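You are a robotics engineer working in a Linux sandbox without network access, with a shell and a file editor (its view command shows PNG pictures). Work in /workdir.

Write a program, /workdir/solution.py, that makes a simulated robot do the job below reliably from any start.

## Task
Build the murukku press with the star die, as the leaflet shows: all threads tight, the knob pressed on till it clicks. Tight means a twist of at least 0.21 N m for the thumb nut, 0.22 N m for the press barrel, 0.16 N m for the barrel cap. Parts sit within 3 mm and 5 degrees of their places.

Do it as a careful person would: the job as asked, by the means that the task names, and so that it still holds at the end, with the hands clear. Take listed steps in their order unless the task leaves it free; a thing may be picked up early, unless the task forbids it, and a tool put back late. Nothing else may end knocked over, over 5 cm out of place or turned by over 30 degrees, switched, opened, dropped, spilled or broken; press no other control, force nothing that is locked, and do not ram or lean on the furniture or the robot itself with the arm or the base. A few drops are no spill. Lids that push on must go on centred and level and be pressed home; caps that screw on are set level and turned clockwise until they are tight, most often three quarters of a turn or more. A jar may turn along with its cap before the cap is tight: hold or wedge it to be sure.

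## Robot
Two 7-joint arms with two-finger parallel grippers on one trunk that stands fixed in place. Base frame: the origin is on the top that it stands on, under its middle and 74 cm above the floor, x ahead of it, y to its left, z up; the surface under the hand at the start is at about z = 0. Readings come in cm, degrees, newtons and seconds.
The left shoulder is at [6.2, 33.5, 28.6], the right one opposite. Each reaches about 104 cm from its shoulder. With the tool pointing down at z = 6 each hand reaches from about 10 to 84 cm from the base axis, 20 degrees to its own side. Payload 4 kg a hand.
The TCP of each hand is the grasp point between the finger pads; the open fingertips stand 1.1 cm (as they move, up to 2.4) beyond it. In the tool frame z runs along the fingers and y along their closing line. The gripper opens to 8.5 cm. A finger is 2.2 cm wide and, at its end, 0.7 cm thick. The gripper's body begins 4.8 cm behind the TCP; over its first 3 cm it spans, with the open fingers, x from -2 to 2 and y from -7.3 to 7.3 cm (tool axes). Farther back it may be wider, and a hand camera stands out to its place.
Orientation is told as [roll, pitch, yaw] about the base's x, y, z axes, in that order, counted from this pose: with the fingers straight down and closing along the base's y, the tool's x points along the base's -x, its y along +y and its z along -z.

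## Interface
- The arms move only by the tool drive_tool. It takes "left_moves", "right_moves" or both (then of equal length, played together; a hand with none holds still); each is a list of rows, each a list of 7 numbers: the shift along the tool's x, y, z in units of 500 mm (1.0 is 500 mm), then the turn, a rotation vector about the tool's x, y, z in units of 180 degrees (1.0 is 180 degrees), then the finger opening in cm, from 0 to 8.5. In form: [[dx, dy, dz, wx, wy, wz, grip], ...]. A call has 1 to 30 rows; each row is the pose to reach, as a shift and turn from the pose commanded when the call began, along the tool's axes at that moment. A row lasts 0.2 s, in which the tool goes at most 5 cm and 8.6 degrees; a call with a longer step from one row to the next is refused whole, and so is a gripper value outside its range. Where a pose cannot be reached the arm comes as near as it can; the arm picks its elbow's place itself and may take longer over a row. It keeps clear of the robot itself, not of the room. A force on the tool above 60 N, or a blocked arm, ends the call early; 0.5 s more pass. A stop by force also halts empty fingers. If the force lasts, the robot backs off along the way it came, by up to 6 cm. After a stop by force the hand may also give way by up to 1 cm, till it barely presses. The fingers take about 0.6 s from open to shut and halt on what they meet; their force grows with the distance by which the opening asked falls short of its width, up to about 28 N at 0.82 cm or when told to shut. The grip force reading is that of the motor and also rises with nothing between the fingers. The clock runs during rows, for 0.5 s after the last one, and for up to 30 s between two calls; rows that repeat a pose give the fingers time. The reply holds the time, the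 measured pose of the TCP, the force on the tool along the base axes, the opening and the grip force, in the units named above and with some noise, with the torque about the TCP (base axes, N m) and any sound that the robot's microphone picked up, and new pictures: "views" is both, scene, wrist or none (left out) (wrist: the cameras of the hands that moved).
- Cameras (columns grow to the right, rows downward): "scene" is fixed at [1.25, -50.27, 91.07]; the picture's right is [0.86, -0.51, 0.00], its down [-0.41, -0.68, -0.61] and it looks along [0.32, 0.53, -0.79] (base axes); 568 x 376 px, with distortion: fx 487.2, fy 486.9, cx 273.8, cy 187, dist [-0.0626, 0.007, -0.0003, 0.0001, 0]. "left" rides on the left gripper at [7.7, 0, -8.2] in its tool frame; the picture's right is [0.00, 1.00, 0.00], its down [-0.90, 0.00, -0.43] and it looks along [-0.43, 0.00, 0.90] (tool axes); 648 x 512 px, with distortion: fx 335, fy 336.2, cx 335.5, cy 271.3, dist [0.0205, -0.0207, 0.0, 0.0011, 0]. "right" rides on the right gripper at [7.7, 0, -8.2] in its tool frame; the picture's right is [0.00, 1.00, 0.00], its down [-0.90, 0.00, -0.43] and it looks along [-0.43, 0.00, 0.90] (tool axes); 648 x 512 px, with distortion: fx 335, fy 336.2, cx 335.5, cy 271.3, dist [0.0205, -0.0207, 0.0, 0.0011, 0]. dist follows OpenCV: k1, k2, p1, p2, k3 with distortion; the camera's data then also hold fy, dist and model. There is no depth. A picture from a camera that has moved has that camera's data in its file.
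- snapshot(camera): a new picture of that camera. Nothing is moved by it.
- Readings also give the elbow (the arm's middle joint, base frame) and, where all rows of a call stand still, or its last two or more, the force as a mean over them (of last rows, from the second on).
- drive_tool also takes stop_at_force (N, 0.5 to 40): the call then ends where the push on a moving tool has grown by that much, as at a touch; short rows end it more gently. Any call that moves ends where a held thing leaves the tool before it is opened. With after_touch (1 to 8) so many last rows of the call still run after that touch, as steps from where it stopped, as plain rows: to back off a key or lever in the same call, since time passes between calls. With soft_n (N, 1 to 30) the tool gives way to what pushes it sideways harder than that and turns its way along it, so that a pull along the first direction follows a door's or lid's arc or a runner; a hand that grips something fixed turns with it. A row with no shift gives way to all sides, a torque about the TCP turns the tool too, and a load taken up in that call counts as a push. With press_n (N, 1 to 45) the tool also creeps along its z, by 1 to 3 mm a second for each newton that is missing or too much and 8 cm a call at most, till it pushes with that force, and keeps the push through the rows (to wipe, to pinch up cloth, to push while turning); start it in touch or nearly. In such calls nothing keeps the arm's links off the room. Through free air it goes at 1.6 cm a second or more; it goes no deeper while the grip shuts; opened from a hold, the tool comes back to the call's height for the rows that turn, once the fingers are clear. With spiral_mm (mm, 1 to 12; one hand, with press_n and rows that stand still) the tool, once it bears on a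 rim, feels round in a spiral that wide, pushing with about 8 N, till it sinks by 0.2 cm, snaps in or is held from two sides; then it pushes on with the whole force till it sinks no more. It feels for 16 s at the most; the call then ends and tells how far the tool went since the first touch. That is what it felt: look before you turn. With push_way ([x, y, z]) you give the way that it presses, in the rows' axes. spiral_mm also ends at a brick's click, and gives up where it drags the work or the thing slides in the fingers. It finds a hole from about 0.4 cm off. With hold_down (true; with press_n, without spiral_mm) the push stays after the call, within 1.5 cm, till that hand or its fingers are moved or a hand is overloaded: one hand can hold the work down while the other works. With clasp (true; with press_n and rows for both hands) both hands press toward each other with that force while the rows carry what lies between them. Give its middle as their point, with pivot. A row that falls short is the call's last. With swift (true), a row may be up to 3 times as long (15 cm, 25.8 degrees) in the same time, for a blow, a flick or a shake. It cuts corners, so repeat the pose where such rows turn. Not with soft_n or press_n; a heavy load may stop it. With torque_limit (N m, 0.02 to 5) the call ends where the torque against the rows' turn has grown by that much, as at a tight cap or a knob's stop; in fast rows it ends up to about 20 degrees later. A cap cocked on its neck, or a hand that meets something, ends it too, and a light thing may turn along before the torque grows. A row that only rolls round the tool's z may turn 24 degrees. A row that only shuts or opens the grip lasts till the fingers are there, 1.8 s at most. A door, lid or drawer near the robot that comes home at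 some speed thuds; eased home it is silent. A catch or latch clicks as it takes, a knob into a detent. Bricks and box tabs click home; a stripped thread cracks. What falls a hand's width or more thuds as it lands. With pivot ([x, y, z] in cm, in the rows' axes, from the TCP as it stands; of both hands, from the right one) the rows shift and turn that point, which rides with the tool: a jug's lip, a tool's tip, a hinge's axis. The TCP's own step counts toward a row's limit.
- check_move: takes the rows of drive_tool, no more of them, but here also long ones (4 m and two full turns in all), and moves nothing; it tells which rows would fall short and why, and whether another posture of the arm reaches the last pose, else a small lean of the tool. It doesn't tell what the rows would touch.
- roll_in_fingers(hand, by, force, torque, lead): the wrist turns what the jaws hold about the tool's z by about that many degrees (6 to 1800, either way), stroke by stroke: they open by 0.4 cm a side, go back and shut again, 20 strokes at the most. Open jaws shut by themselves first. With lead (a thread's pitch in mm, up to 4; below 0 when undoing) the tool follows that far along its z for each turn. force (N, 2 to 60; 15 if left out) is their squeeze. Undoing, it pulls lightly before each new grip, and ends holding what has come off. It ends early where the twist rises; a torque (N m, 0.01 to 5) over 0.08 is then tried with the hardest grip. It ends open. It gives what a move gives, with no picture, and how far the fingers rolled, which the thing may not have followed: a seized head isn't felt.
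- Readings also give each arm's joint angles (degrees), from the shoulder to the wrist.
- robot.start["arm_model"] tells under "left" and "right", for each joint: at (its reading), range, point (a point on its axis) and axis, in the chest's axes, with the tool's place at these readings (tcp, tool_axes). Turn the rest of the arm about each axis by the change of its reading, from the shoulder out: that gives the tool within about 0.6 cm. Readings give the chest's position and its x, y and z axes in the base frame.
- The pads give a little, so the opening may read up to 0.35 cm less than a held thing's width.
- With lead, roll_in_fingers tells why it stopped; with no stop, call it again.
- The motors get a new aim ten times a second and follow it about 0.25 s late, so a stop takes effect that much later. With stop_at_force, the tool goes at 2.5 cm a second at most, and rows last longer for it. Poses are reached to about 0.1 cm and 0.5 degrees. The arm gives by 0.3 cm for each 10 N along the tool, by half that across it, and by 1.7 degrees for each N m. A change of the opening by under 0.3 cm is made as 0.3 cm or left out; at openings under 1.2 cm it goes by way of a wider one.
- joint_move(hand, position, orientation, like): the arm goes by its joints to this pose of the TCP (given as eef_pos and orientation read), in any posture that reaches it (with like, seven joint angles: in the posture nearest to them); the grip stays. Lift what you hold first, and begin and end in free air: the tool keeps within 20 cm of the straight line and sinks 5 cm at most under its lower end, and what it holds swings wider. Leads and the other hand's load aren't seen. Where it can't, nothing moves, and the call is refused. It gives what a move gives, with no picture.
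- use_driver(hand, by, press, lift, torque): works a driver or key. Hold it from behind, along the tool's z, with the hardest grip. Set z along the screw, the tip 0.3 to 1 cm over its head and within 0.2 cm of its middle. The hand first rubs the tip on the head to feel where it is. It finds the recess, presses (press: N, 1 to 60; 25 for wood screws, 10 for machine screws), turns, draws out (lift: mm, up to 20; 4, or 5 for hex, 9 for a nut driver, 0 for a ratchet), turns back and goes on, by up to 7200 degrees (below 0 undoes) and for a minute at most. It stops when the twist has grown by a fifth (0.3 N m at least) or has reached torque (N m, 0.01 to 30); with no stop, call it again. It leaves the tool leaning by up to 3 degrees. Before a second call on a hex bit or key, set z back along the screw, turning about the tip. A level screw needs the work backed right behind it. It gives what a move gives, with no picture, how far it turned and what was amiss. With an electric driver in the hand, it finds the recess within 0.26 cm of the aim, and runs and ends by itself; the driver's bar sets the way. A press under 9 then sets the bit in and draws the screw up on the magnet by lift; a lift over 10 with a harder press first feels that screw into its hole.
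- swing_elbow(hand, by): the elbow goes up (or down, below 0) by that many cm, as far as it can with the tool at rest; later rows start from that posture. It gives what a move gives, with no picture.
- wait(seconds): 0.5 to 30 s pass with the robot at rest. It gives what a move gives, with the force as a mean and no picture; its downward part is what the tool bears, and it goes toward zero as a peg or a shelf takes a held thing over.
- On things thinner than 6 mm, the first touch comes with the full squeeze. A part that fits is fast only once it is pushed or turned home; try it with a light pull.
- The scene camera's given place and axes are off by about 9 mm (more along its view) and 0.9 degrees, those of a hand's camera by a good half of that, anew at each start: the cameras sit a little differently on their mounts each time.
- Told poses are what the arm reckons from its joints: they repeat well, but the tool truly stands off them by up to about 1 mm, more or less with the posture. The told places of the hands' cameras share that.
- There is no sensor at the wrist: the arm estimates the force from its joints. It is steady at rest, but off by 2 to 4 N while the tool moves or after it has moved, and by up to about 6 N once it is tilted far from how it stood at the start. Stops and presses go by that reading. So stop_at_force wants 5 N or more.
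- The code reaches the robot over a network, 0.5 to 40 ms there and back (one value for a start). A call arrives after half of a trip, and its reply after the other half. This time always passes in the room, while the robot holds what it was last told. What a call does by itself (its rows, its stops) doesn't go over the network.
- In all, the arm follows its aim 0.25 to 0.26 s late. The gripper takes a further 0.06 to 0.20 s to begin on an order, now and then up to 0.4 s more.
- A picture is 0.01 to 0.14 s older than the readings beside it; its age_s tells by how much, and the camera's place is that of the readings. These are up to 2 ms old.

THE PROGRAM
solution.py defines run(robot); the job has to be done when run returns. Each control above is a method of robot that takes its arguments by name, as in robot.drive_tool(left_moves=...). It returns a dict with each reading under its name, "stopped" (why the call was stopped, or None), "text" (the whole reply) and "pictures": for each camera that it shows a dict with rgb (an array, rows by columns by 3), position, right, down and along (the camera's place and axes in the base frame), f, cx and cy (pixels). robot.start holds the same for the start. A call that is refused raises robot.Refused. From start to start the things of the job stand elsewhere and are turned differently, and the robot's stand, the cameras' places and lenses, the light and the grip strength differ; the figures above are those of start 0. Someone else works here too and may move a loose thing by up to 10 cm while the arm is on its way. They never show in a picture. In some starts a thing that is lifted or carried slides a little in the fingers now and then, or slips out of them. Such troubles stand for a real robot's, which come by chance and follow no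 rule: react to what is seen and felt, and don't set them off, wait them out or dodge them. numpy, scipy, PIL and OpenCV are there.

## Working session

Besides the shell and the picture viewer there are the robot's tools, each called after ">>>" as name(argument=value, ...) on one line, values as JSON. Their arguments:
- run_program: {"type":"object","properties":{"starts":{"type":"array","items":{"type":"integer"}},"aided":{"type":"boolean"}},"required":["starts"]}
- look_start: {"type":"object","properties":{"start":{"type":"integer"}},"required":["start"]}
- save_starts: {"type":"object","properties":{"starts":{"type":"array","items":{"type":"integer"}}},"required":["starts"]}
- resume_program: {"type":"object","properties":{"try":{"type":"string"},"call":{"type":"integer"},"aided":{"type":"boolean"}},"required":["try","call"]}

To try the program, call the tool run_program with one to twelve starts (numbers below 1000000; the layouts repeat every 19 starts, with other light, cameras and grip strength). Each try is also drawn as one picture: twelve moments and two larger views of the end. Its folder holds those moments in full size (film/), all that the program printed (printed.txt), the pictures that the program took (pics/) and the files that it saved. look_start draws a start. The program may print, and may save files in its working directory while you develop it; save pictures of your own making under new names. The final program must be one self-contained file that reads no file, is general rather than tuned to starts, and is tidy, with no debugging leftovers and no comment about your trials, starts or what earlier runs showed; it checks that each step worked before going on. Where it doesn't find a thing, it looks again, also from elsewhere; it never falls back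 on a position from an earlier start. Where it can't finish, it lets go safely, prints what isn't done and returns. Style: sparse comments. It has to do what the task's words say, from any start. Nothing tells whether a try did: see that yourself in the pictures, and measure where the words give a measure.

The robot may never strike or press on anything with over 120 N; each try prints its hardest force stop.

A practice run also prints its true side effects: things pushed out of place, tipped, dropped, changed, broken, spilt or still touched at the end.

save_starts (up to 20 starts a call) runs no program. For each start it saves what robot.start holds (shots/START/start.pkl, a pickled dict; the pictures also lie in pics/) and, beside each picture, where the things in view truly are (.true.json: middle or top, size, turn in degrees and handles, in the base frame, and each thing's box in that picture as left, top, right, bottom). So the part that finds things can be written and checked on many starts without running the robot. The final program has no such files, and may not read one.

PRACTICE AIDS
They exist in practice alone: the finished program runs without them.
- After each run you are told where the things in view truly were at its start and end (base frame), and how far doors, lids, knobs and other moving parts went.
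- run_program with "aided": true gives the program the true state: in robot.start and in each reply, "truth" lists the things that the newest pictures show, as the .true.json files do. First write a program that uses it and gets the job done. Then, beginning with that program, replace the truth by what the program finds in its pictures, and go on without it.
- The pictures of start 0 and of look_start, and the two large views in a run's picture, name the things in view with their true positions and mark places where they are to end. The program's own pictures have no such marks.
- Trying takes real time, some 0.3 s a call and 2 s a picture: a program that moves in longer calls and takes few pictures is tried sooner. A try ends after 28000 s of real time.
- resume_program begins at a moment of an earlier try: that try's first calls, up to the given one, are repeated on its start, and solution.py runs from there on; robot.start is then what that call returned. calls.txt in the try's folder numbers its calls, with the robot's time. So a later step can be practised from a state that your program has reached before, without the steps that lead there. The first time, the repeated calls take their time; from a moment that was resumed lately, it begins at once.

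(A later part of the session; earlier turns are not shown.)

```bash
cd /workdir; cat /tmp/w/surv.txt | cut -c1-1500; echo ----; cat /tmp/w/seek.txt | cut -c1-400; ps aux | grep python | head; ls
```

```text
53:0.92/0.00/L0.3/0.72/0.07  57:0.94/0.00/L0.3/0.69/0.12  58:0.90/0.00/L0.2/0.66/0.13  59:0.90/0.00/L0.2/0.64/0.15  60:0.94/0.00/L0.1/0.66/0.10  61:0.93/0.00/L0.3/0.72/0.13  62:0.94/0.00/L0.2/0.72/0.06  63:0.93/0.00/L0.2/0.66/0.15  64:0.94/0.00/L0.3/0.71/0.14  65:0.92/0.00/L0.3/0.71/0.10  66:0.93/0.00/L0.3/0.70/0.07  67:0.90/0.00/L0.2/0.74/0.16  68:0.94/0.00/L0.4/0.70/0.15  69:0.92/0.00/L0.2/0.67/0.17  70:0.93/0.00/L0.3/0.70/0.13  71:0.93/0.00/L0.2/0.70/0.25  72:0.91/0.00/L0.4/0.68/0.24  73:0.94/0.00/L0.3/0.68/0.12  74:0.91/0.00/L0.4/0.68/0.13  75:0.91/0.00/L0.2/0.71/0.14  76:0.90/0.00/L0.2/0.70/0.21  77:0.92/0.00/L0.3/0.69/0.08  78:0.90/0.00/L0.2/0.66/0.12  79:0.92/0.00/L0.2/0.68/0.16
----
agent     6450  0.0  0.0   4320  2640 ?        S    12:15   0:00 grep python
dev
my
pics
runs
shots
solution.py
src
src_v1
start0
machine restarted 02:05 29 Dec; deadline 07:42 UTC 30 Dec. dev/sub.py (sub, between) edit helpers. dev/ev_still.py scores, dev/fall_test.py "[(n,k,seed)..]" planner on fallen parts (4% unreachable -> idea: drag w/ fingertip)
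done: glide, depth mask, rounded rims, push() for knob, undo jammed thread, still_there bar .4
run 015 (aided full, 38 39 40 41 45 46 47 48 53 54 55 56): 7 built; 38,39,40,55 cap never reports torque; 56 barrel dropped->floor, nut no torque

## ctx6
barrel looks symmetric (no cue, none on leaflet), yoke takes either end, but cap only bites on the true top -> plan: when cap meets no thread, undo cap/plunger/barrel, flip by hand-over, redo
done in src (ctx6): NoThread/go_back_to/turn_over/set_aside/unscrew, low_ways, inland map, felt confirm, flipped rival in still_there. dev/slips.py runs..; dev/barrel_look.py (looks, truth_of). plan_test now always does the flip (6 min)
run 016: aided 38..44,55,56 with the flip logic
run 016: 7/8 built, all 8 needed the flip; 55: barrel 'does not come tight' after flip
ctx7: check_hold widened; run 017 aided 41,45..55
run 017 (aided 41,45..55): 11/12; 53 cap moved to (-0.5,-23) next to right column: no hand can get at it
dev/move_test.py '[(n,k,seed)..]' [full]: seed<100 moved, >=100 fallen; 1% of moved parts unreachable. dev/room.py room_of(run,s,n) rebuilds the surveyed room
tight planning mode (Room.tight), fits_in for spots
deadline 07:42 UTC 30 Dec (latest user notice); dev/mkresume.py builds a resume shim
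resume 020 (016_55 stuck barrel): take_off+lower fallback works
run 021 (aided 53,57..67): 11/12; 57: die 'fingers missed it', then stood at z3.6 on peg, not graspable
die: deeper grip + on-edge rests; rule_out; chroma 1.7; last-stage bar .42. dev/ev_seek.py ev_survey2.py ev_chroma.py ev_hold.py take run ids
resume 023 (021_57 on-edge die): recovered, built
run 024: aided 68..79 (deeper die grip)
run 024: 12/12 built, no side effects (69: yoke 5 setbacks of 6 allowed; 76: barrel 'meets no thread')
src: lift() levels askew part, spiral only at expected height, 2nd loose fit in seek, 9 attempts; test = resume 024_69 call 75
resume 027: levelling frees the jammed yoke. grip clip fix
barrel inner chamfer + between_pads visibility (in-hand sd .09->.04). dev/ev_all.py replays holds/still_there (SRC=dir for old src; /tmp/w/src_024)
```

```bash
cd /workdir; cat src/f_job.py
```

```text
# ---------------------------------------------------------------- the job

STANDOFF, HOVER, LIKELY = 8.0, 2.5, 0.55
LOOSE, IN_HAND, ON_SEAT = (2, 2, 1, 15, 15, 10), (0.3, 0.03, 0.3, 0.5, 5, 2), (0.08, 0.08, 0.2, 1.5, 1.5, 0.5)


class Scout:
    """Gets the arms about and finds out where things are."""

    def __init__(self, robot):
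        self.robot, self.readings = robot, dict(robot.start)
        self.arms = [Arm(robot, side, self.readings) for side in HANDS]
        self.room = Room(self.arms)
        self.stand, self.rest = Thing(STAND, None, 'wood'), Thing(DIE_REST)
        self.leaflet = Thing(LEAFLET, None, 'pale')
        self.steps = leaflet_steps(self.stand)
        self.parts = [step.part for step in self.steps]
        self.yoke, self.die = self.parts[0], self.parts[3]
        self.press = [self.stand]
        self.room.things += [self.stand, self.rest, self.leaflet, *self.parts]
        self.chart, self.elbow_room, self.inland = Chart((38, 0), (58, 82), 0.5), None, None
        self.setbacks = 0

    def travel(self, arm, q, goal=None):
        other = self.room.other(arm)
        if other.parking is not None and not other.parked and not other.load and q is not arm.parking:
            self.park(other)
        route = self.room.route(arm, q)
        if route is None:
            raise NoWay('there is no free way')
        for stop in route:
            arm.glide(stop, goal if stop is q else None)

    def visit(self, arm, goal):
        for q in arm.chain.solve(goal):
            if self.room.arm_clearance(arm, q[None], beside=self.room.other(arm).parking)[0] > 2:
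                with contextlib.suppress(Trouble):
                    self.travel(arm, q, goal)
                    return True
        return False

    def park(self, arm):
        self.travel(arm, arm.parking)
        arm.parked = True

    def choose_parking(self, arm):
        for degrees in (60, 40, 20, 0, -20):
            out = degrees * arm.outward
            for q in arm.chain.solve(upright(arm.column.pose(spin(Z, out) @ [31, 0, 48]), out))[:1]:
                if self.room.clearance(arm.balls(q[None], 8.5))[0] > 3.5:
                    return q
        return arm.joints

    def price(self, arm, option, *rest, extra=0.0):
        """Adds the cost of changing hands, and after setbacks some chance, so that other ways get tried."""
        return option and (option[0] + extra + 10 * arm.parked + self.room.chance.uniform(0, 4 * self.setbacks),
                           arm, option[1], *rest)

    def look(self, arm):
        arm.call('wait', seconds=0.5)
        return self.view(self.robot.snapshot(camera=arm.side)['pictures'][arm.side], arm)

    def view(self, picture, arm):
        other = self.room.other(arm)
        columns = [[*each.column.pose.p[:2], z, 5] for each in self.arms for z in range(2, 33, 4)]
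        view = View(picture, arm, np.vstack([other.balls(other.joints[None])[0],
                                             arm.chain.links(arm.joints[None])[0], columns]))
        self.screen([view])
        return view

    def screen(self, views, things=()):
        for view in views:
            view.mask([thing for thing in (*MAST, self.leaflet, *things) if thing.pose])

    def sweep(self, x, height):
        """Pictures of the whole table from high up."""
        views, self.room.floor = [], 26
        for arm in sorted(self.arms, key=lambda arm: arm.outward * arm.pose.p[1]):
            if arm.aim.p[2] < 34 and arm.parking is None:
                arm.drive(arm.aim + Z * (34 - arm.aim.p[2]))
            for y, camera in ((26, -90), (24, 0), (16, 90)):
                if self.visit(arm, upright([x, y * arm.outward, height], camera * arm.outward)):
                    views.append(self.look(arm))
            if len(views) < 4 and arm.parking is None:
                self.visit(arm, upright([38, 30 * arm.outward, 48], 0))
        return views

    def survey(self):
        views = []
        for x, height in ((38, 45), (46, 40), (30, 42)):
            views += self.sweep(x, height)
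            if self.find_stand(views) and self.find_leaflet(views):
                break
        else:
            raise Trouble('the stand or the leaflet is not to be seen')
        self.room.floor = 13
        for arm in self.arms:
            arm.parking = self.choose_parking(arm)
        for arm in sorted(self.arms, key=lambda arm: arm is not views[-1].arm):
            out = bearing(self.stand.pose.p - arm.chain.shoulder)
            for camera in sorted((-90, 0, 90), key=lambda degrees: -degrees * arm.joints[6]):
                if self.visit(arm, upright(self.stand.pose.p + Z * 21, out - camera)):
                    views.append(self.look(arm))
        self.take_stock(views)
        self.room.floor = 0

    def take_stock(self, views):
        self.stand.pose = fit(views, self.stand, 1.5, arms=self.arms)
        self.screen(views)
        self.find_parts(views)
        self.map_table(views)

    def find_stand(self, views):
        found = best((-score, pose) for score, pose in self.chart.search(views, self.stand, Pose()))
        if found:
            self.stand.pose = found[1]
            self.stand.pose = fit(views, self.stand, 3.3, arms=self.arms)
            self.screen(views)
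        return found and likeness(views, self.stand) > 0.65

    def find_leaflet(self, views):
        """Also sets a wall where the table ends behind the leaflet."""
        found = best((-score, pose) for score, pose in self.chart.leaflet(views)
                     if score > 0.45 and angle((pose.p - self.stand.pose.p)[:2], pose.R[:2, 0]) < 60)
        if not found:
            return False
        foot = Pose(found[1].p * [1, 1, 0], spin(Z, bearing(found[1].R[:, 0])))
        self.leaflet.pose = fit(views, self.leaflet.at(found[1]))
        self.screen(views)
        table = foot.local(self.chart.points[self.bare_table(views)])[:, 0]
        back = foot @ Pose(X * LEAFLET_DEPTH, spin(Y, -100))
        wall = foot @ Pose(X * max(LEAFLET_DEPTH, np.percentile(table, 99.8)))
        self.room.things += [Thing(LEAFLET, back + back.R[:, 0] * -3.4), Thing(WALL, wall)]
        return True

    def bare_table(self, views):
        values, weights = self.chart.layers(views, 'table', 0.2)
        return ((values > 0.5) & (weights > 0)).any(0)

    def map_table(self, views):
        known = np.min([thing.distance(self.chart.points + Z * 0.5)
                        for thing in (self.stand, self.rest, *self.parts) if thing.pose], 0) < 2
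        usable = self.bare_table(views) | known
        unknown = ~usable & (self.chart.layers(views, 'table', 0.2)[1] > 0).any(0)
        self.room.things.append(Clutter(self.chart, self.chart.gaps(self.chart.gaps(~unknown) > 5) <= 5))
        self.elbow_room = self.chart.gaps(self.chart.gaps(usable) > 1)
        outline = cv2.convexHull(np.argwhere(self.elbow_room > 3)[:, ::-1].astype(np.int32))
        self.inland = self.chart.gaps(cv2.fillConvexPoly(np.ones(usable.shape, np.uint8), outline, 0) > 0)

    def others(self, part):
        return [thing for thing in (self.stand, self.rest, *self.parts) if thing.pose and thing is not part]

    def vacant(self, part, pose):
        """Whether the part could be there without sinking into the table or into another thing."""
        core = pose(part.shape.cloud - part.shape.normals * 0.14)
        return core[:, 2].min() > -0.15 and all(other.shape.holds(other.pose.local(core)).mean() < 0.1
                                                for other in self.others(part))

    def find_parts(self, views):
        chart, found = Chart(self.stand.pose.p, (48, 48)), []
        for part in {part.shape: part for part in self.parts}.values():
            found += [(*option, part.shape) for option in chart.search(views, part, part.rests[0], 4, self.press)]
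        for score, pose, shape in sorted(found, key=lambda option: -option[0]):
            part = next((part for part in self.parts if part.shape is shape and not part.pose), None)
            if part and score > LIKELY and self.vacant(part, pose):
                part.pose = pose
        self.find_rest(views, chart)

    def find_rest(self, views, chart):
        found = best((-score, pose) for score, pose in chart.search(views, self.rest, Pose(), 3, self.press)
                     if score > 0.5 and self.stand.distance(pose.p[None])[0] > 2)
        if found:
            flipped = self.die.pose and found[1].local(self.die.pose.p)[0] > 0
            self.rest.pose = found[1] @ Pose(R=spin(Z, 180 * bool(flipped)))

    def likeliest(self, part, found, bar=LIKELY):
        """Of these (likeness, pose), the best pose that the part can have."""
        found = best((-score, pose) for score, pose in found if score > bar and self.vacant(part, pose))
        return found and found[1]

    def still_there(self, view, part, within):
        """Sets the part's pose right by the picture and tells whether it is about where it was."""
        before, others = part.pose, self.others(part)
        pose = fit([view], part, 0.45, others=others)
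        score = likeness([view], part.at(pose), others)
        level = before + part.middle * [-1, -1, 0]
        rivals = Chart(part.middle, (14, 14), 0.2).search([view], part, level, 3, others)
        if not part.two_way:
            upended = Chart(part.middle, (9, 9), 0.2).search([view], part, part.flipped(level), 1, others)
            rivals += [rival for rival in upended if rival[0] > score + 0.12]
        pose = self.likeliest(part, [rival for rival in rivals if rival[0] > score + 0.05]) or score > 0.4 and pose
        part.lose(part.middle)
        if not pose:
            return False
        part.pose = part.nearest(pose, before)
        return apart(part.pose.p, before.p) < within and np.linalg.norm(turn_vector(part.pose.R @ before.R.T)) < 8

    def peer(self, target, distance, views):
        """Takes a picture of that place from another side than those of the views."""
        for leans in ([0 * X], spin(Z, np.arange(0, 360, 60))[:, :, 0] * 22):
            options = []
            for lean, camera, arm in itertools.product(leans, range(0, 360, 45), self.arms):
                tool = Pose(target, turn(lean)) @ upright(Z * distance, camera)
                if all(apart(tool(CAMERA_MOUNT), view.camera.p) > 10 for view in views):
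                    options.append(self.price(arm, self.room.approach(arm, tool, [Z * 2], [8.5])))
            if best(options):
                _, arm, q = best(options)
                self.travel(arm, q)
                return [self.look(arm)]
        return []

    def rule_out(self, views, loose):
        """Follows up loose things that were nudged, and hides the brass ones, which look alike, from the search."""
        self.screen(views)
        for thing in loose:
            nudged = thing.at(fit(views, thing, min(2, 0.4 * thing.shape.reach)))
            moved = apart(nudged.middle, thing.middle) > 0.6
            if moved and likeness(views, nudged) > max(LIKELY, likeness(views, thing) + 0.15):
                thing.pose = nudged.pose
        self.screen(views, [thing for thing in loose if thing.colour == 'brass'])

    def seek(self, views, step, near, span, bar=LIKELY):
        """Searches the pictures for the part as it may have fallen: on the table, on the press or on its seat."""
        part, others = step.part, self.others(step.part)
        self.rule_out(views, [thing for thing in others if thing not in self.press])
        chart, over_press = Chart(near, (span, span)), Chart(self.stand.pose.p, (13, 13))
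        resting = [option for rest in part.rests for option in chart.search(views, part, rest, 3, others)]
        perched = [option for rest in part.rests for level in (1.4, POST_TOP + 1.5)
                   for option in over_press.search(views, part, rest + Z * level, 2, others)]
        seats = [step.seat(height) for height in {step.home, step.stop, step.entry}]

        def refit(poses, within, slack, doubt=0.0):
            poses = [fit(views, part.at(pose), within, slack, others) for pose in poses]
            return [(likeness(views, part.at(pose), others) - doubt, pose) for pose in poses]

        askew = refit([pose for score, pose in resting + perched if score > 0.2] + seats, 0.7, LOOSE, 0.04)
        askew += refit([pose for score, pose in askew if score > 0.4], 0.7, LOOSE, 0.04)
        part.pose = self.likeliest(part, resting + askew + refit(seats, 0.3, ON_SEAT), bar)
        return bool(part.pose)

    def hunt(self, step):
        """Looks for a part that is not where it was, first near by and then over the whole table."""
        near = self.stand.pose.p if step.part.near is None else step.part.near
        self.room.floor, views = 13, []
        try:
            for _ in range(3):
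                views += self.peer(near * [1, 1, 0], 27 + 2 * self.setbacks, views)
            if not (views and self.seek(views, step, near, 25)):
                views += self.sweep(38, 45)
                if not self.seek(views, step, self.stand.pose.p, 55, 0.42):
                    raise Trouble('it is not to be seen')
        finally:
            self.room.floor = 0


class Planner(Scout):
    """Chooses hands, grasps and places. Options are tuples that begin with a cost in seconds."""
    able = ()

    def grasps(self, part, pose, lean):
        """Grasps from above that leave room for the hand, each with the fingers' gaps before and after."""
        tilt = 90 * round(pose.tilt / 90)
        for slant, azimuth in itertools.product({tilt - lean, tilt + lean}, part.azimuths):
            tool = pose @ part.grasp(azimuth, slant)
            if abs(tool.R[2, 1]) < 0.55 and tool.axis[2] < -0.6:
                for share, spare in itertools.product((1, 0.6, 0.2), (2, 1)):
                    grasp, gaps = part.grasp(azimuth, slant, share), (min(8.5, part.width + spare), part.width)
                    if self.room.hand_clearance(pose @ grasp, gaps, [part]) > 0.3 * spare:
                        yield grasp, gaps
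                        break

    def picks(self, part, pose, arms, lean):
        """Ways to take the part, as (cost, arm, posture, pose of the part, grasp, gaps)."""
        poses = [pose] + [part.flipped(pose)] * part.two_way
        for pose in (pose for pose in poses if pose.tilt < 135 or not part.two_way):
            for (grasp, gaps), arm in itertools.product(self.grasps(part, pose, lean), arms):
                tool = pose @ grasp
                option = self.room.approach(arm, tool, [-tool.axis * STANDOFF, Z * 4], gaps, [part])
                if option:
                    yield self.price(arm, option, pose, grasp, gaps, extra=30 * abs(tool.R[2, 1]))

    def at_seat(self, arm, step, grasp):
        """The best posture over the seat, with the part held that way."""
        turns = range(0, 360, 30) if step.part.shape.round else (0, 180)
        rise = Z * (step.entry + HOVER - step.stop)
        return best(self.room.approach(arm, step.seat(step.stop) @ Pose(R=spin(Z, degrees)) @ grasp,
< truncated lines 289-416 >
...     raise Trouble('it could not be taken')

    def pick(self, arm, part, grasp, opening):
        tool = part.pose @ grasp
        arm.drive(tool + tool.axis * (2 - STANDOFF), opening)
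        if arm.drive(tool, step=0.5, stop_at_force=10)['stopped']:
            part.lose(part.middle)
        if not part.pose or not self.still_there(self.look(arm), part, 0.35):
            self.withdraw(arm, opening, STANDOFF)
            return False
        pose = part.pose
        self.close_on(arm, part, pose)
        part.lose(part.middle)
        self.lift(arm, pose)
        return True

    def lift(self, arm, pose):
        """A part that hangs askew on the press would jam, so its low end is raised first."""
        lowest = pose(arm.load.shape.cloud)[:, 2].min()
        if 4 < pose.tilt < 30 and lowest > POST_TOP - 1:
            pose = Pose(pose.p + Z * (pose.p[2] - lowest), align(pose.axis, Z) @ pose.R)
            arm.drive(pose @ arm.hold.inverse(), step=0.3)
        arm.stance = arm.load.resting(pose.R)
        arm.drive(arm.aim + Z * 3.5, step=1.5)
        self.check_grip(arm)

    def close_on(self, arm, part, pose):
        arm.drive(grip=0)
        if abs(arm.gap - part.width) > 0.3:
            part.lose(pose.p)
            raise Trouble('the fingers missed it')
        hold = arm.pose.inverse() @ pose
        arm.load, arm.hold, arm.pinch = part, hold + Y * -hold(Z * part.pinch)[1], arm.gap

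    def check_grip(self, arm):
        arm.load.near = arm.pose.p
        if abs(arm.gap - arm.pinch) > 0.28:
            raise Trouble('it slipped from the fingers')

    def check_hold(self, arm, view):
        """Sees how the part now sits in the fingers; returns how sure that is."""
        part, options, pad = arm.load, [], Pose(Z * 1.5)
        self.check_grip(arm)
        slight = (0, 0, 0), (0, 0.4, 0), (0, -0.3, 0), (0.3, 0, 0), (-0.3, 0, 0), (0, 0.1, 8), (0, 0.1, -8)
        for slides in (slight, itertools.product((-0.6, 0, 0.6), (0, 0.35, 0.7), (-14, 0, 14))):
            for x, z, lean in slides:
                guess = view.tool @ pad @ Pose([x, 0, z], spin(Y, lean)) @ pad.inverse() @ arm.hold
                pose = fit([view], part.at(guess), 0.35, IN_HAND, axes=view.tool.R)
                doubt = 0.04 * bool(options) + 0.04 * (slides is not slight)
                options.append((doubt - likeness([view], part.at(pose)), pose))
            if best(options)[0] < -0.65:
                break
        doubt, pose = best(options)
        arm.hold = view.tool.inverse() @ pose
        return -doubt

    def withdraw(self, arm, opening, distance):
        """Lets go and backs off along the fingers."""
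        if abs(opening - arm.grip) > 0.2:
            arm.drive(grip=opening)
        arm.load = None
        arm.drive(arm.aim + arm.aim.axis * -distance, step=1.5)
        arm.drive(grip=8.5)

    def hand_over(self, giver):
        """The other hand takes the part by its top; returns that arm."""
        part, taker = giver.load, self.room.other(giver)
        for _, given, taken, grasp in itertools.islice(self.meetings(giver, part, giver.hold), 8):
            with contextlib.suppress(NoWay):
                self.travel(giver, given)
                self.travel(taker, taken)
                break
        else:
            raise Trouble('there is no room for both hands')
        self.check_hold(giver, self.look(giver))
        pose = giver.pose @ giver.hold
        tool = pose @ grasp
        taker.drive(tool + tool.axis * (1 - STANDOFF), part.width + 1.2)
        if taker.drive(tool, step=0.5, stop_at_force=10)['stopped']:
            raise Trouble('the hands are in each other\'s way')
        self.check_grip(giver)
        self.close_on(taker, part, pose)
        taker.stance = Pose()
        self.withdraw(giver, part.width + 1.2, STANDOFF)
        self.check_grip(taker)
        return taker

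    def put_down(self, arm, takers):
        part = arm.load
        found = self.at_spot(arm, part, arm.hold.inverse(), arm.stance, takers)
        if not found:
            raise Trouble('there is no place to put it down')
        _, q, pose = found
        self.travel(arm, q)
        self.check_hold(arm, self.look(arm))
        tool = part.nearest(pose, arm.aim @ arm.hold) @ arm.hold.inverse()
        arm.drive(tool + Z * 1.0, step=1.5)
        arm.drive(tool + Z * -0.25, step=0.12, stop_at_force=7)
        self.check_grip(arm)
        arm.drive(arm.pose + Z * 0.03)
        self.withdraw(arm, part.width + 1.5, STANDOFF)
        part.pose = pose

    def locate_base(self, view, step, held=()):
        """The pose of the step's base as this hand sees it."""
        others = [*held, *(thing for thing in self.press if thing is not step.base)]
        return fit([view], step.base, 0.25, (0.1, 0.1, 0.01, 0.01, 0.01, 0.2), others)

    def lower(self, arm, step):
        """Brings the held part onto its seat; returns the pose of the base."""
        part = step.part
        found = self.at_seat(arm, step, arm.hold.inverse())
        if not found:
            raise Trouble('the seat is out of reach')
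        self.travel(arm, found[1])

        def height():
            self.check_grip(arm)
            return (arm.pose @ arm.hold).p[2]

        for tries in range(3):
            view = self.look(arm)
            if self.check_hold(arm, view) < 0.45:
                raise Trouble('it does not sit right in the fingers')
            base = self.locate_base(view, step, [part.at(view.tool @ arm.hold)])
            tool = part.nearest(step.seat(0, base), arm.aim @ arm.hold) @ arm.hold.inverse()
            arm.drive(tool + Z * (step.entry + 0.7), step=1)
            arm.drive(tool + Z * (step.home if step.lead else step.stop - 0.35), step=0.12, stop_at_force=7)
            if step.stop + 0.3 < height() < step.entry + 0.3 and (tries or part.shape.round):
                arm.drive(dwell=3, press_n=10, spiral_mm=3)
            sunk = step.lead and height() < step.stop - 0.45
            if height() < step.stop + 0.3 and not sunk:
                return base
            self.draw_up(arm, step)
            if sunk:
                raise NoThread('it meets no thread')
        raise Trouble('it does not go on')

    def draw_up(self, arm, step):
        """Lifts the held part straight off its seat."""
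        rise = step.entry + HOVER - (arm.aim @ arm.hold).p[2]
        stopped = arm.drive(arm.aim + Z * rise, step=0.5, stop_at_force=20)['stopped']
        self.check_grip(arm)
        if stopped:
            arm.load = None
            raise Trouble('it does not come off')

    def reach_seat(self, step):
        """Brings an open hand over a part that is on its seat; returns the arm and the pose of the base."""
        found = best(self.price(arm, self.at_seat(arm, step, step.part.grasp())) for arm in self.arms)
        if not found:
            raise Trouble('the seat is out of reach')
        _, arm, q = found
        self.travel(arm, q)
        base = self.locate_base(self.look(arm), step, [step.part])
        step.part.lose(base.p)
        return arm, base

    def straddle(self, arm, step, base):
        """Centres the open fingers on a part that is on its seat."""
        arm.drive(grip=max(arm.grip, step.part.width + 0.9))
        arm.load = None
        tool = upright(step.seat(step.home + 0.3 + step.part.grasp().p[2], base).p, bearing(arm.aim.R[:, 0]))
        if arm.drive(tool, step=0.5, stop_at_force=14)['stopped']:
            raise Trouble('the fingers cannot get round it')

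    def roll(self, arm, step, base, **how):
        """Turns the part on its seat; returns why that ended and how far the fingers rolled."""
        self.straddle(arm, step, base)
        reply = arm.call('roll_in_fingers', hand=arm.side, **how)
        arm.aim, arm.grip, why = arm.pose, arm.gap, reply['stopped'] or ''
        if 'hold nothing' in why:
            raise Trouble('it fell off')
        return why, abs(reply.get('fingers rolled', 0))

    def tighten(self, arm, step, base):
        """Screws the part down until the twist is reached twice running; tells whether it went the whole way."""
        turned = stops = 0
        for _ in range(10):
            why, degrees = self.roll(arm, step, base, by=720, torque=step.torque, lead=step.lead)
            turned, stops = turned + degrees, stops + 1 if 'torque asked' in why or 'too hard' in why else 0
            if stops > 1:
                step.fastened = True
                return turned > 0.7 * step.thread
            if not stops and turned > step.thread + 1000:
                break
        raise Trouble('it does not come tight')

    def take_off(self, step):
        """Takes a part off its seat again; returns the arm that holds it."""
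        part = step.part
        arm, base = self.reach_seat(step)
        self.straddle(arm, step, base)
        step.fastened = False
        for _ in range(int(step.thread / 720) + 3 if step.lead else 0):
            self.roll(arm, step, base, by=-720, force=30, torque=3 * step.torque, lead=-step.lead)
            if arm.gap < part.width + 0.3:
                break
        self.close_on(arm, part, step.seat(step.stop, base))
        arm.stance = Pose()
        self.draw_up(arm, step)
        return arm

    def push(self, arm, step, base, forces):
        """Pushes on top of the part with shut fingers, harder each time, until it clicks."""
        part = step.part
        arm.drive(grip=max(arm.grip, part.width + 1.2))
        arm.load = None
        top = step.stop + 2 * part.shape.middle[2] + fingertips(0)
        over = upright(step.seat(top + 1, base).p, bearing(arm.aim.R[:, 0]))
        arm.drive(over, step=1.5)
        arm.drive(grip=0)
        arm.drive(over + Z * (step.home - step.stop - 1.2), step=0.15, stop_at_force=6)
        for force in forces:
            arm.drive(dwell=8, press_n=force)
            if arm.clicked or arm.pose.p[2] < top + step.home - step.stop - 1:
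                break
        arm.drive(over, step=0.5)
        step.fastened = step.clicks and (arm.clicked or step.fastened)

    def confirm(self, arm, step, base, felt):
        """Lets go and, unless it was felt to go home, sees whether the part sits where it belongs."""
        part = step.part
        top = max(thing.pose(thing.shape.cloud)[:, 2].max() for thing in (*self.press, part.at(step.seat(step.stop))))
        self.withdraw(arm, max(arm.grip, part.width + 1.2), top + 5.5 - arm.aim.p[2])
        view = self.look(arm)
        seen = part.at(fit([view], part.at(step.seat(step.home, base)), 0.25, ON_SEAT, self.press))
        pose = step.base.pose @ base.inverse() @ seen.pose
        if not (felt or likeness([view], seen, self.press) > 0.45 and step.done(pose)):
            raise Trouble('it is not home')
        part.pose = pose

    def mount(self, step):
        part = step.part
        if not part.pose:
            self.hunt(step)
        if step.done(part.pose):
            return
        seated = (step.fastens or part is self.die) and step.meets(part.pose, step.stop)
        if seated and not step.lead:
            arm, base = self.reach_seat(step)
        else:
            take = self.fetch if not seated else self.turn_over if step.wrong_end else self.take_off
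            arm = take(step)
            step.fastened = step.wrong_end = False
            base = self.lower(arm, step)
        part.lose(arm.pose.p)
        felt = step.lead and self.tighten(arm, step, base)
        if step.clicks or seated and not step.lead:
            self.push(arm, step, base, (14, 24, 34, 45) if step.clicks else (8,))
        self.confirm(arm, step, base, felt)

    def turn_over(self, step):
        """Takes the part off its seat; returns the arm that then holds it by its other end."""
        arm = self.take_off(step)
        arm.hold, arm.stance = step.part.flipped(arm.hold), step.part.flipped(arm.stance)
        return self.hand_over(arm)

    def set_aside(self, step):
        if not step.part.pose:
            self.hunt(step)
        if step.meets(step.part.pose, step.entry):
            self.put_down(self.take_off(step), self.arms)

    def free_hands(self):
        """Backs the empty hands off, then puts down what is still held."""
        for arm in sorted(self.arms, key=lambda arm: bool(arm.load)):
            part = arm.load
            if part:
                part.lose(arm.pose.p)
                arm.call('wait', seconds=1.5)
                if arm.gap > 0.3:
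                    with contextlib.suppress(Trouble):
                        self.put_down(arm, self.arms)
            if arm.grip < 8.4:
                part = arm.load
                if part:
                    part.lose(arm.pose.p)
                self.withdraw(arm, max(arm.gap + 1, part.width + 1 if part else 0), STANDOFF)

    def attempt(self, action, step):
        """Carries out the action, and after a setback looks where the part is and tries again."""
        for setbacks in range(9):
            self.setbacks = setbacks
            try:
                return action(step)
            except Trouble as trouble:
                print(f'{step.part.name}: {trouble}')
                self.free_hands()
                if isinstance(trouble, NoThread) and step.base.two_way:
                    raise
        raise Trouble(f'the {step.part.name} could not be handled')

    def go_back_to(self, part):
        """The barrel's ends look alike, but the cap may take on only one of them: clears the way to turn it over."""
        while True:
            step = self.steps[self.parts.index(self.press.pop())]
            if step.part is part:
                step.wrong_end = True
                return
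            self.attempt(self.set_aside, step)

    def build(self):
        self.survey()
        reversals = 0
        while len(self.press) <= len(self.steps):
            step = self.steps[len(self.press) - 1]
            part = step.part
            for arm in self.arms:
                arm.clicked = False
            try:
                self.attempt(self.mount, step)
            except NoThread:
                reversals += 1
                if reversals > 4:
                    raise
                self.go_back_to(step.base)
                continue
            level = Pose([*part.pose.p[:2], step.home], spin(Z, bearing(part.pose.R[:, 0])))
            part.pose = level if part is self.yoke else step.seat(step.home)
            self.press.append(part)


def run(robot):
    job = Job(robot)
    try:
        job.build()
        print('The press is built.')
    except Trouble as trouble:
        missing = ', '.join(part.name for part in job.parts if part not in job.press)
        print(f'Stopped: {trouble}. Not fitted: {missing}.')
        with contextlib.suppress(Trouble):
            job.free_hands()
    for arm in job.arms:
        if arm.parking is not None and not arm.parked:
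            with contextlib.suppress(Trouble):
                job.park(arm)
```

```bash
cd /workdir; sed -n 286,420p src/f_job.py; cat dev/wrap.py; cat dev/build.sh
```

```text
        turns = range(0, 360, 30) if step.part.shape.round else (0, 180)
        rise = Z * (step.entry + HOVER - step.stop)
        return best(self.room.approach(arm, step.seat(step.stop) @ Pose(R=spin(Z, degrees)) @ grasp,
                                       [rise, rise + Z * 3], [step.part.width + 2], [step.part, *self.press],
                                       rolling=step.lead > 0) for degrees in turns)

    def free_spots(self, part, arms):
        """Clear places on the table within easy reach of one of the arms, the best first."""
        points = self.chart.points[::6, ::6].reshape(-1, 3)
        radius = apart(part.shape.cloud, 0 * X).max()
        balls = np.stack([np.c_[points + Z * z, np.full(len(points), radius + 4)] for z in (1, 8)], 1)
        room = np.minimum(self.room.clearance(balls, [part]) + 4, self.chart.read(self.elbow_room, points) - radius)
        handy = np.any([np.abs(apart(points, arm.chain.shoulder) - 47) < 15 for arm in arms], 0)
        handy &= room > min(2, 5.5 - radius)
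        for thing in (MAST[0], *(arm.column for arm in self.arms)):
            handy &= apart(points, thing.pose.p) > 20
        cost = (apart(points, part.middle if part.pose else part.near) + 0.5 * apart(points, self.stand.pose.p)
                + 6 * np.maximum(0, 6 - room))
        spots = []
        for point in points[handy][np.argsort(cost[handy])]:
            if all(apart(point, spot) > 7 for spot in spots):
                spots.append(point)
        return spots

    def fits_in(self, part, pose):
        cloud = pose(part.shape.cloud)
        return min(self.room.clearance(np.c_[cloud, np.zeros(len(cloud))], [part]),
                   self.chart.read(self.elbow_room, cloud).min()) > 1.5

    def at_spot(self, arm, part, grasp, stance, takers, start=None):
        """Where to set the part down so that one of the takers can get at it, as (cost, posture, pose)."""
        spots = self.free_spots(part, takers)
        for group in (spots[:3], spots[3:9], spots[9:18]):
            options = []
            for (rank, spot), degrees in itertools.product(enumerate(group), range(0, 360, 40)):
                pose = Pose(spot, spin(Z, degrees)) @ stance
                tool = pose @ grasp + Z * 0.3
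                option = self.fits_in(part, pose) and self.room.approach(
                    arm, tool, [Z * 3, -tool.axis * STANDOFF], [part.width + 1.5, part.width], [part], start)
                if option:
                    options.append((option[0] + rank, option[1], pose))
            for option in sorted(options, key=lambda option: option[0])[:30]:
                if any(self.picks(part, option[2], takers, 0)):
                    return option
        return None

    def meetings(self, giver, part, hold):
        """Ways for the other hand to take the part by its top, as (cost, giver's posture, taker's posture, grasp)."""
        taker, gaps = self.room.other(giver), (part.width + 1.2, part.width)
        hand = np.vstack([hand_balls(gap) for gap in gaps])

        def closeness(grasp):
            tool = hold @ grasp
            return -gap_between(carried(hand, tool.p[None], tool.R[None]), hand)[0]

        grasps = [grasp for grasp in sorted(map(part.grasp, part.azimuths), key=closeness)[:2] if closeness(grasp) < 0]
        lean = angle(hold.axis, -Z) / 2
        places = np.array(list(itertools.product(range(18, 55, 9), range(-30, 31, 10), (8, 12, 17, 24, 33))))
        costs = (apart(places, giver.pose.p) / 10 + 2 * places[:, 2]
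                 + np.maximum(0, 20 - apart(places, self.stand.pose.p))
                 + np.maximum(0, 28 - self.chart.read(self.inland, places)))
        options = []
        for cost, place in sorted(zip(costs, places), key=lambda option: option[0]):
            for heading, roll in itertools.product((-130, -90, -50), range(0, 360, 90)):
                R = spin(Z, heading * giver.outward) @ spin(Y, -lean) @ DOWN @ spin(Z, roll)
                tool = Pose(place - R @ hold(part.shape.middle), R)
                if (tool @ hold).axis[2] < -0.2:
                    continue
                given = self.room.approach(giver, tool, [0 * Z, -tool.axis * STANDOFF], gaps, [part])
                for grasp in grasps if given else ():
                    theirs = tool @ hold @ grasp
                    back = giver.chain.follow(given[1], -tool.axis * STANDOFF)[-1]
                    taken = self.room.approach(taker, theirs, [-theirs.axis * STANDOFF], gaps, [part], beside=back)
                    if taken:
                        options.append((cost + given[0] + taken[0], given[1], taken[1], grasp))
            if len(options) > 8:
                yield from sorted(options, key=lambda option: option[0])[:2]
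                options = []
        yield from sorted(options, key=lambda option: option[0])

    def best_pick(self, step, leans):
        part, found = step.part, None
        seats = {arm: self.at_seat(arm, step, part.grasp()) for arm in self.arms}
        self.able = [arm for arm in self.arms if seats[arm]]
        for lean in leans:
            relays, options = 0, [found]
            for cost, arm, *way in sorted(self.picks(part, part.pose, self.arms, lean), key=lambda option: option[0]):
                q, pose, grasp, _ = way
                if pose.tilt > 45:
                    then = seats[self.room.other(arm)] or (40,)
                elif lean == 0 and seats[arm]:
                    then = seats[arm]
                else:
                    relays += 1
                    then = relays <= 3 and self.at_spot(arm, part, grasp, part.resting(pose.R), self.able, q)
                    cost += 30
                options.append(then and (cost + then[0] + lean / 4, arm, *way))
            found = best(options)
            if found and found[0] < 45:
                break
        return found

    def plan(self, step):
        """How to take the part, as (cost, arm, posture, pose of the part, grasp, gaps)."""
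        for tight, leans in ((False, (0, 20, 40)), (True, (0, 7, 13, 20, 30, 40, 48))):
            self.room.tight = tight
            found = self.best_pick(step, leans)
            if found:
                return found
        step.part.lose(step.part.middle)
        raise Trouble('no hand can get at it')


class Job(Planner):
    """Handles the parts."""

    def fetch(self, step):
        """Returns the arm that now holds the part by its top."""
        part = step.part
        for _ in range(6):
            if not part.pose:
                self.hunt(step)
            _, arm, q, part.pose, grasp, gaps = self.plan(step)
            self.travel(arm, q)
            if self.still_there(self.look(arm), part, 0.8) and self.pick(arm, part, grasp, gaps[0]):
                if angle(arm.hold.axis, -Z) > 45:
                    arm = self.hand_over(arm)
                if arm in self.able and angle(arm.hold.axis, -Z) < 12:
                    return arm
                self.put_down(arm, self.able)
        raise Trouble('it could not be taken')

    def pick(self, arm, part, grasp, opening):
        tool = part.pose @ grasp
        arm.drive(tool + tool.axis * (2 - STANDOFF), opening)


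# dev logging
import pickle, time, sys, builtins
np.set_printoptions(precision=2, suppress=True, linewidth=400, legacy='1.25')
_T0 = time.time(); _log = open('log.txt', 'w'); _n = [0]; _job = [None]
def L(*a): builtins.print(*a, file=_log, flush=True)
def print(*a): builtins.print(*a); L('PRINT', *a)
def _ps(P): return f'{P.p} {turn_vector(P.R).round()}' if P else 'None'
_call = Arm.call
def call(self, control, **k):
    h = self.side
    try: o = _call(self, control, **k)
    except Refusal as e: L('  REFUSED', h, control, e, np.round(k.get('like', 0))); raise
    if control != 'wait':
        opt = {a: b for a, b in k.items() if a not in ('left_moves', 'right_moves', 'hand', 'like', 'orientation', 'position')}
        L(f"  t{o['t']} r{time.time()-_T0:.0f} {h[0]} {control[:5]} {opt or ''}", self.read('eef_pos'), self.read('orientation'), 'F', self.read('force'), 'g', self.gap, self.joints.round().astype(int), o['stopped'] or '',
          {a: b for a, b in o.items() if not a.startswith(('left', 'right', 'chest', 'stopped')) and a not in ('t', 'text', 'pictures', 'truth') and b} or '')
    return o
Arm.call = call
class _Spy:
    def __init__(s, r): s.r = r; s.truth = None
    def __getattr__(s, k): return getattr(s.r, k)
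    def snapshot(s, **k):
        o = s.r.snapshot(**k); s.truth = o.get('truth'); return o
_look = Job.look
def look(self, arm):
    v = _look(self, arm); _n[0] += 1; who = sys._getframe(1).f_code.co_name; step = getattr(self, 'step', None)
    pic = dict(v.picture); pic['rgb'] = cv2.imencode('.png', pic['rgb'])[1]
    pickle.dump(dict(pic=pic, side=arm.side, rd={k: x for k, x in self.readings.items() if k not in ('pictures', 'text', 'truth')}, truth=self.robot.truth, eye=arm.eye, who=who,
                     step=self.parts.index(step.part) if step else -1, hold=arm.load and (arm.hold.p, arm.hold.R), press=[self.parts.index(p) for p in self.press[1:]], eyes=[a.eye for a in self.arms],
                     things=[t.pose and (t.pose.p, t.pose.R) for t in (self.stand, self.leaflet, self.rest, *self.parts)]), open(f'v{_n[0]:03d}.pkl', 'wb'))
    L(f'look {_n[0]} {who}', [(t['centre'], t['tilt']) for t in self.robot.truth or [] if step and step.part.name[-3:] in t['name'][-4:] and 'noodle' not in t['name']])
    return v
Job.look = look
def _trace(name, after):
    f = getattr(Job, name)
    def g(self, *a):
        r = f(self, *a); L(name, *after(self, r, *a)); return r
    setattr(Job, name, g)
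_trace('survey', lambda s, r: (_ps(s.stand.pose), [(p.name, p.pose and p.middle[:2].tolist()) for p in s.parts if not p.pose], _ps(s.rest.pose), _ps(s.leaflet.pose)))
_trace('still_there', lambda s, r, v, p, *a: (r, p.pose and p.middle, p.pose and round(p.pose.tilt), p.pose and round(likeness([v], p, s.others(p)), 2)))
_trace('seek', lambda s, r, v, st, *a: (r, st.part.pose and st.part.middle, st.part.pose and round(st.part.pose.tilt), st.part.pose and round(likeness(v, st.part, s.others(st.part)), 2)))
_trace('lower', lambda s, r, arm, st: ('base moved', r.p - st.base.pose.p, 'bottom', (arm.pose @ arm.hold).p, 'seat', st.seat(st.stop, r).p))
_like = likeness
def likeness(views, thing, others=()):
    r = _like(views, thing, others)
    if sys._getframe(1).f_code.co_name == 'confirm': L('confirm', thing.name, thing.pose.p, round(thing.pose.tilt, 1), round(r, 2))
    return r
_ch = Job.check_hold
def check_hold(self, arm, view):
    a = arm.hold; r = _ch(self, arm, view); b = arm.hold; m = Z * arm.load.pinch
    L('hold', arm.load.name, b(m) - a(m), turn_vector(b.R @ a.R.T).round(1), round(r, 2)); return r
Job.check_hold = check_hold
_mount = Job.mount
def mount(self, step):
    self.step = step; L('=====', step.part.name); _job[0] = self
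    if time.time() - _T0 > LIMIT: raise SystemExit('dev time limit')
    _mount(self, step)
Job.mount = mount
_sa = Job.set_aside
def set_aside(self, step):
    self.step = step; L('===== aside', step.part.name); _sa(self, step)
Job.set_aside = set_aside
_trace('tighten', lambda s, r, *a: (r,))
LIMIT = 10000
_run = run
def run(robot):
    try: _run(_Spy(robot))
    except SystemExit as e: print(e)
cd /workdir; cat src/[a-f]_*.py > /tmp/w/final.py
if [ "$1" = final ]; then cp /tmp/w/final.py solution.py; else cat /tmp/w/final.py dev/wrap.py $1 > solution.py; fi
```

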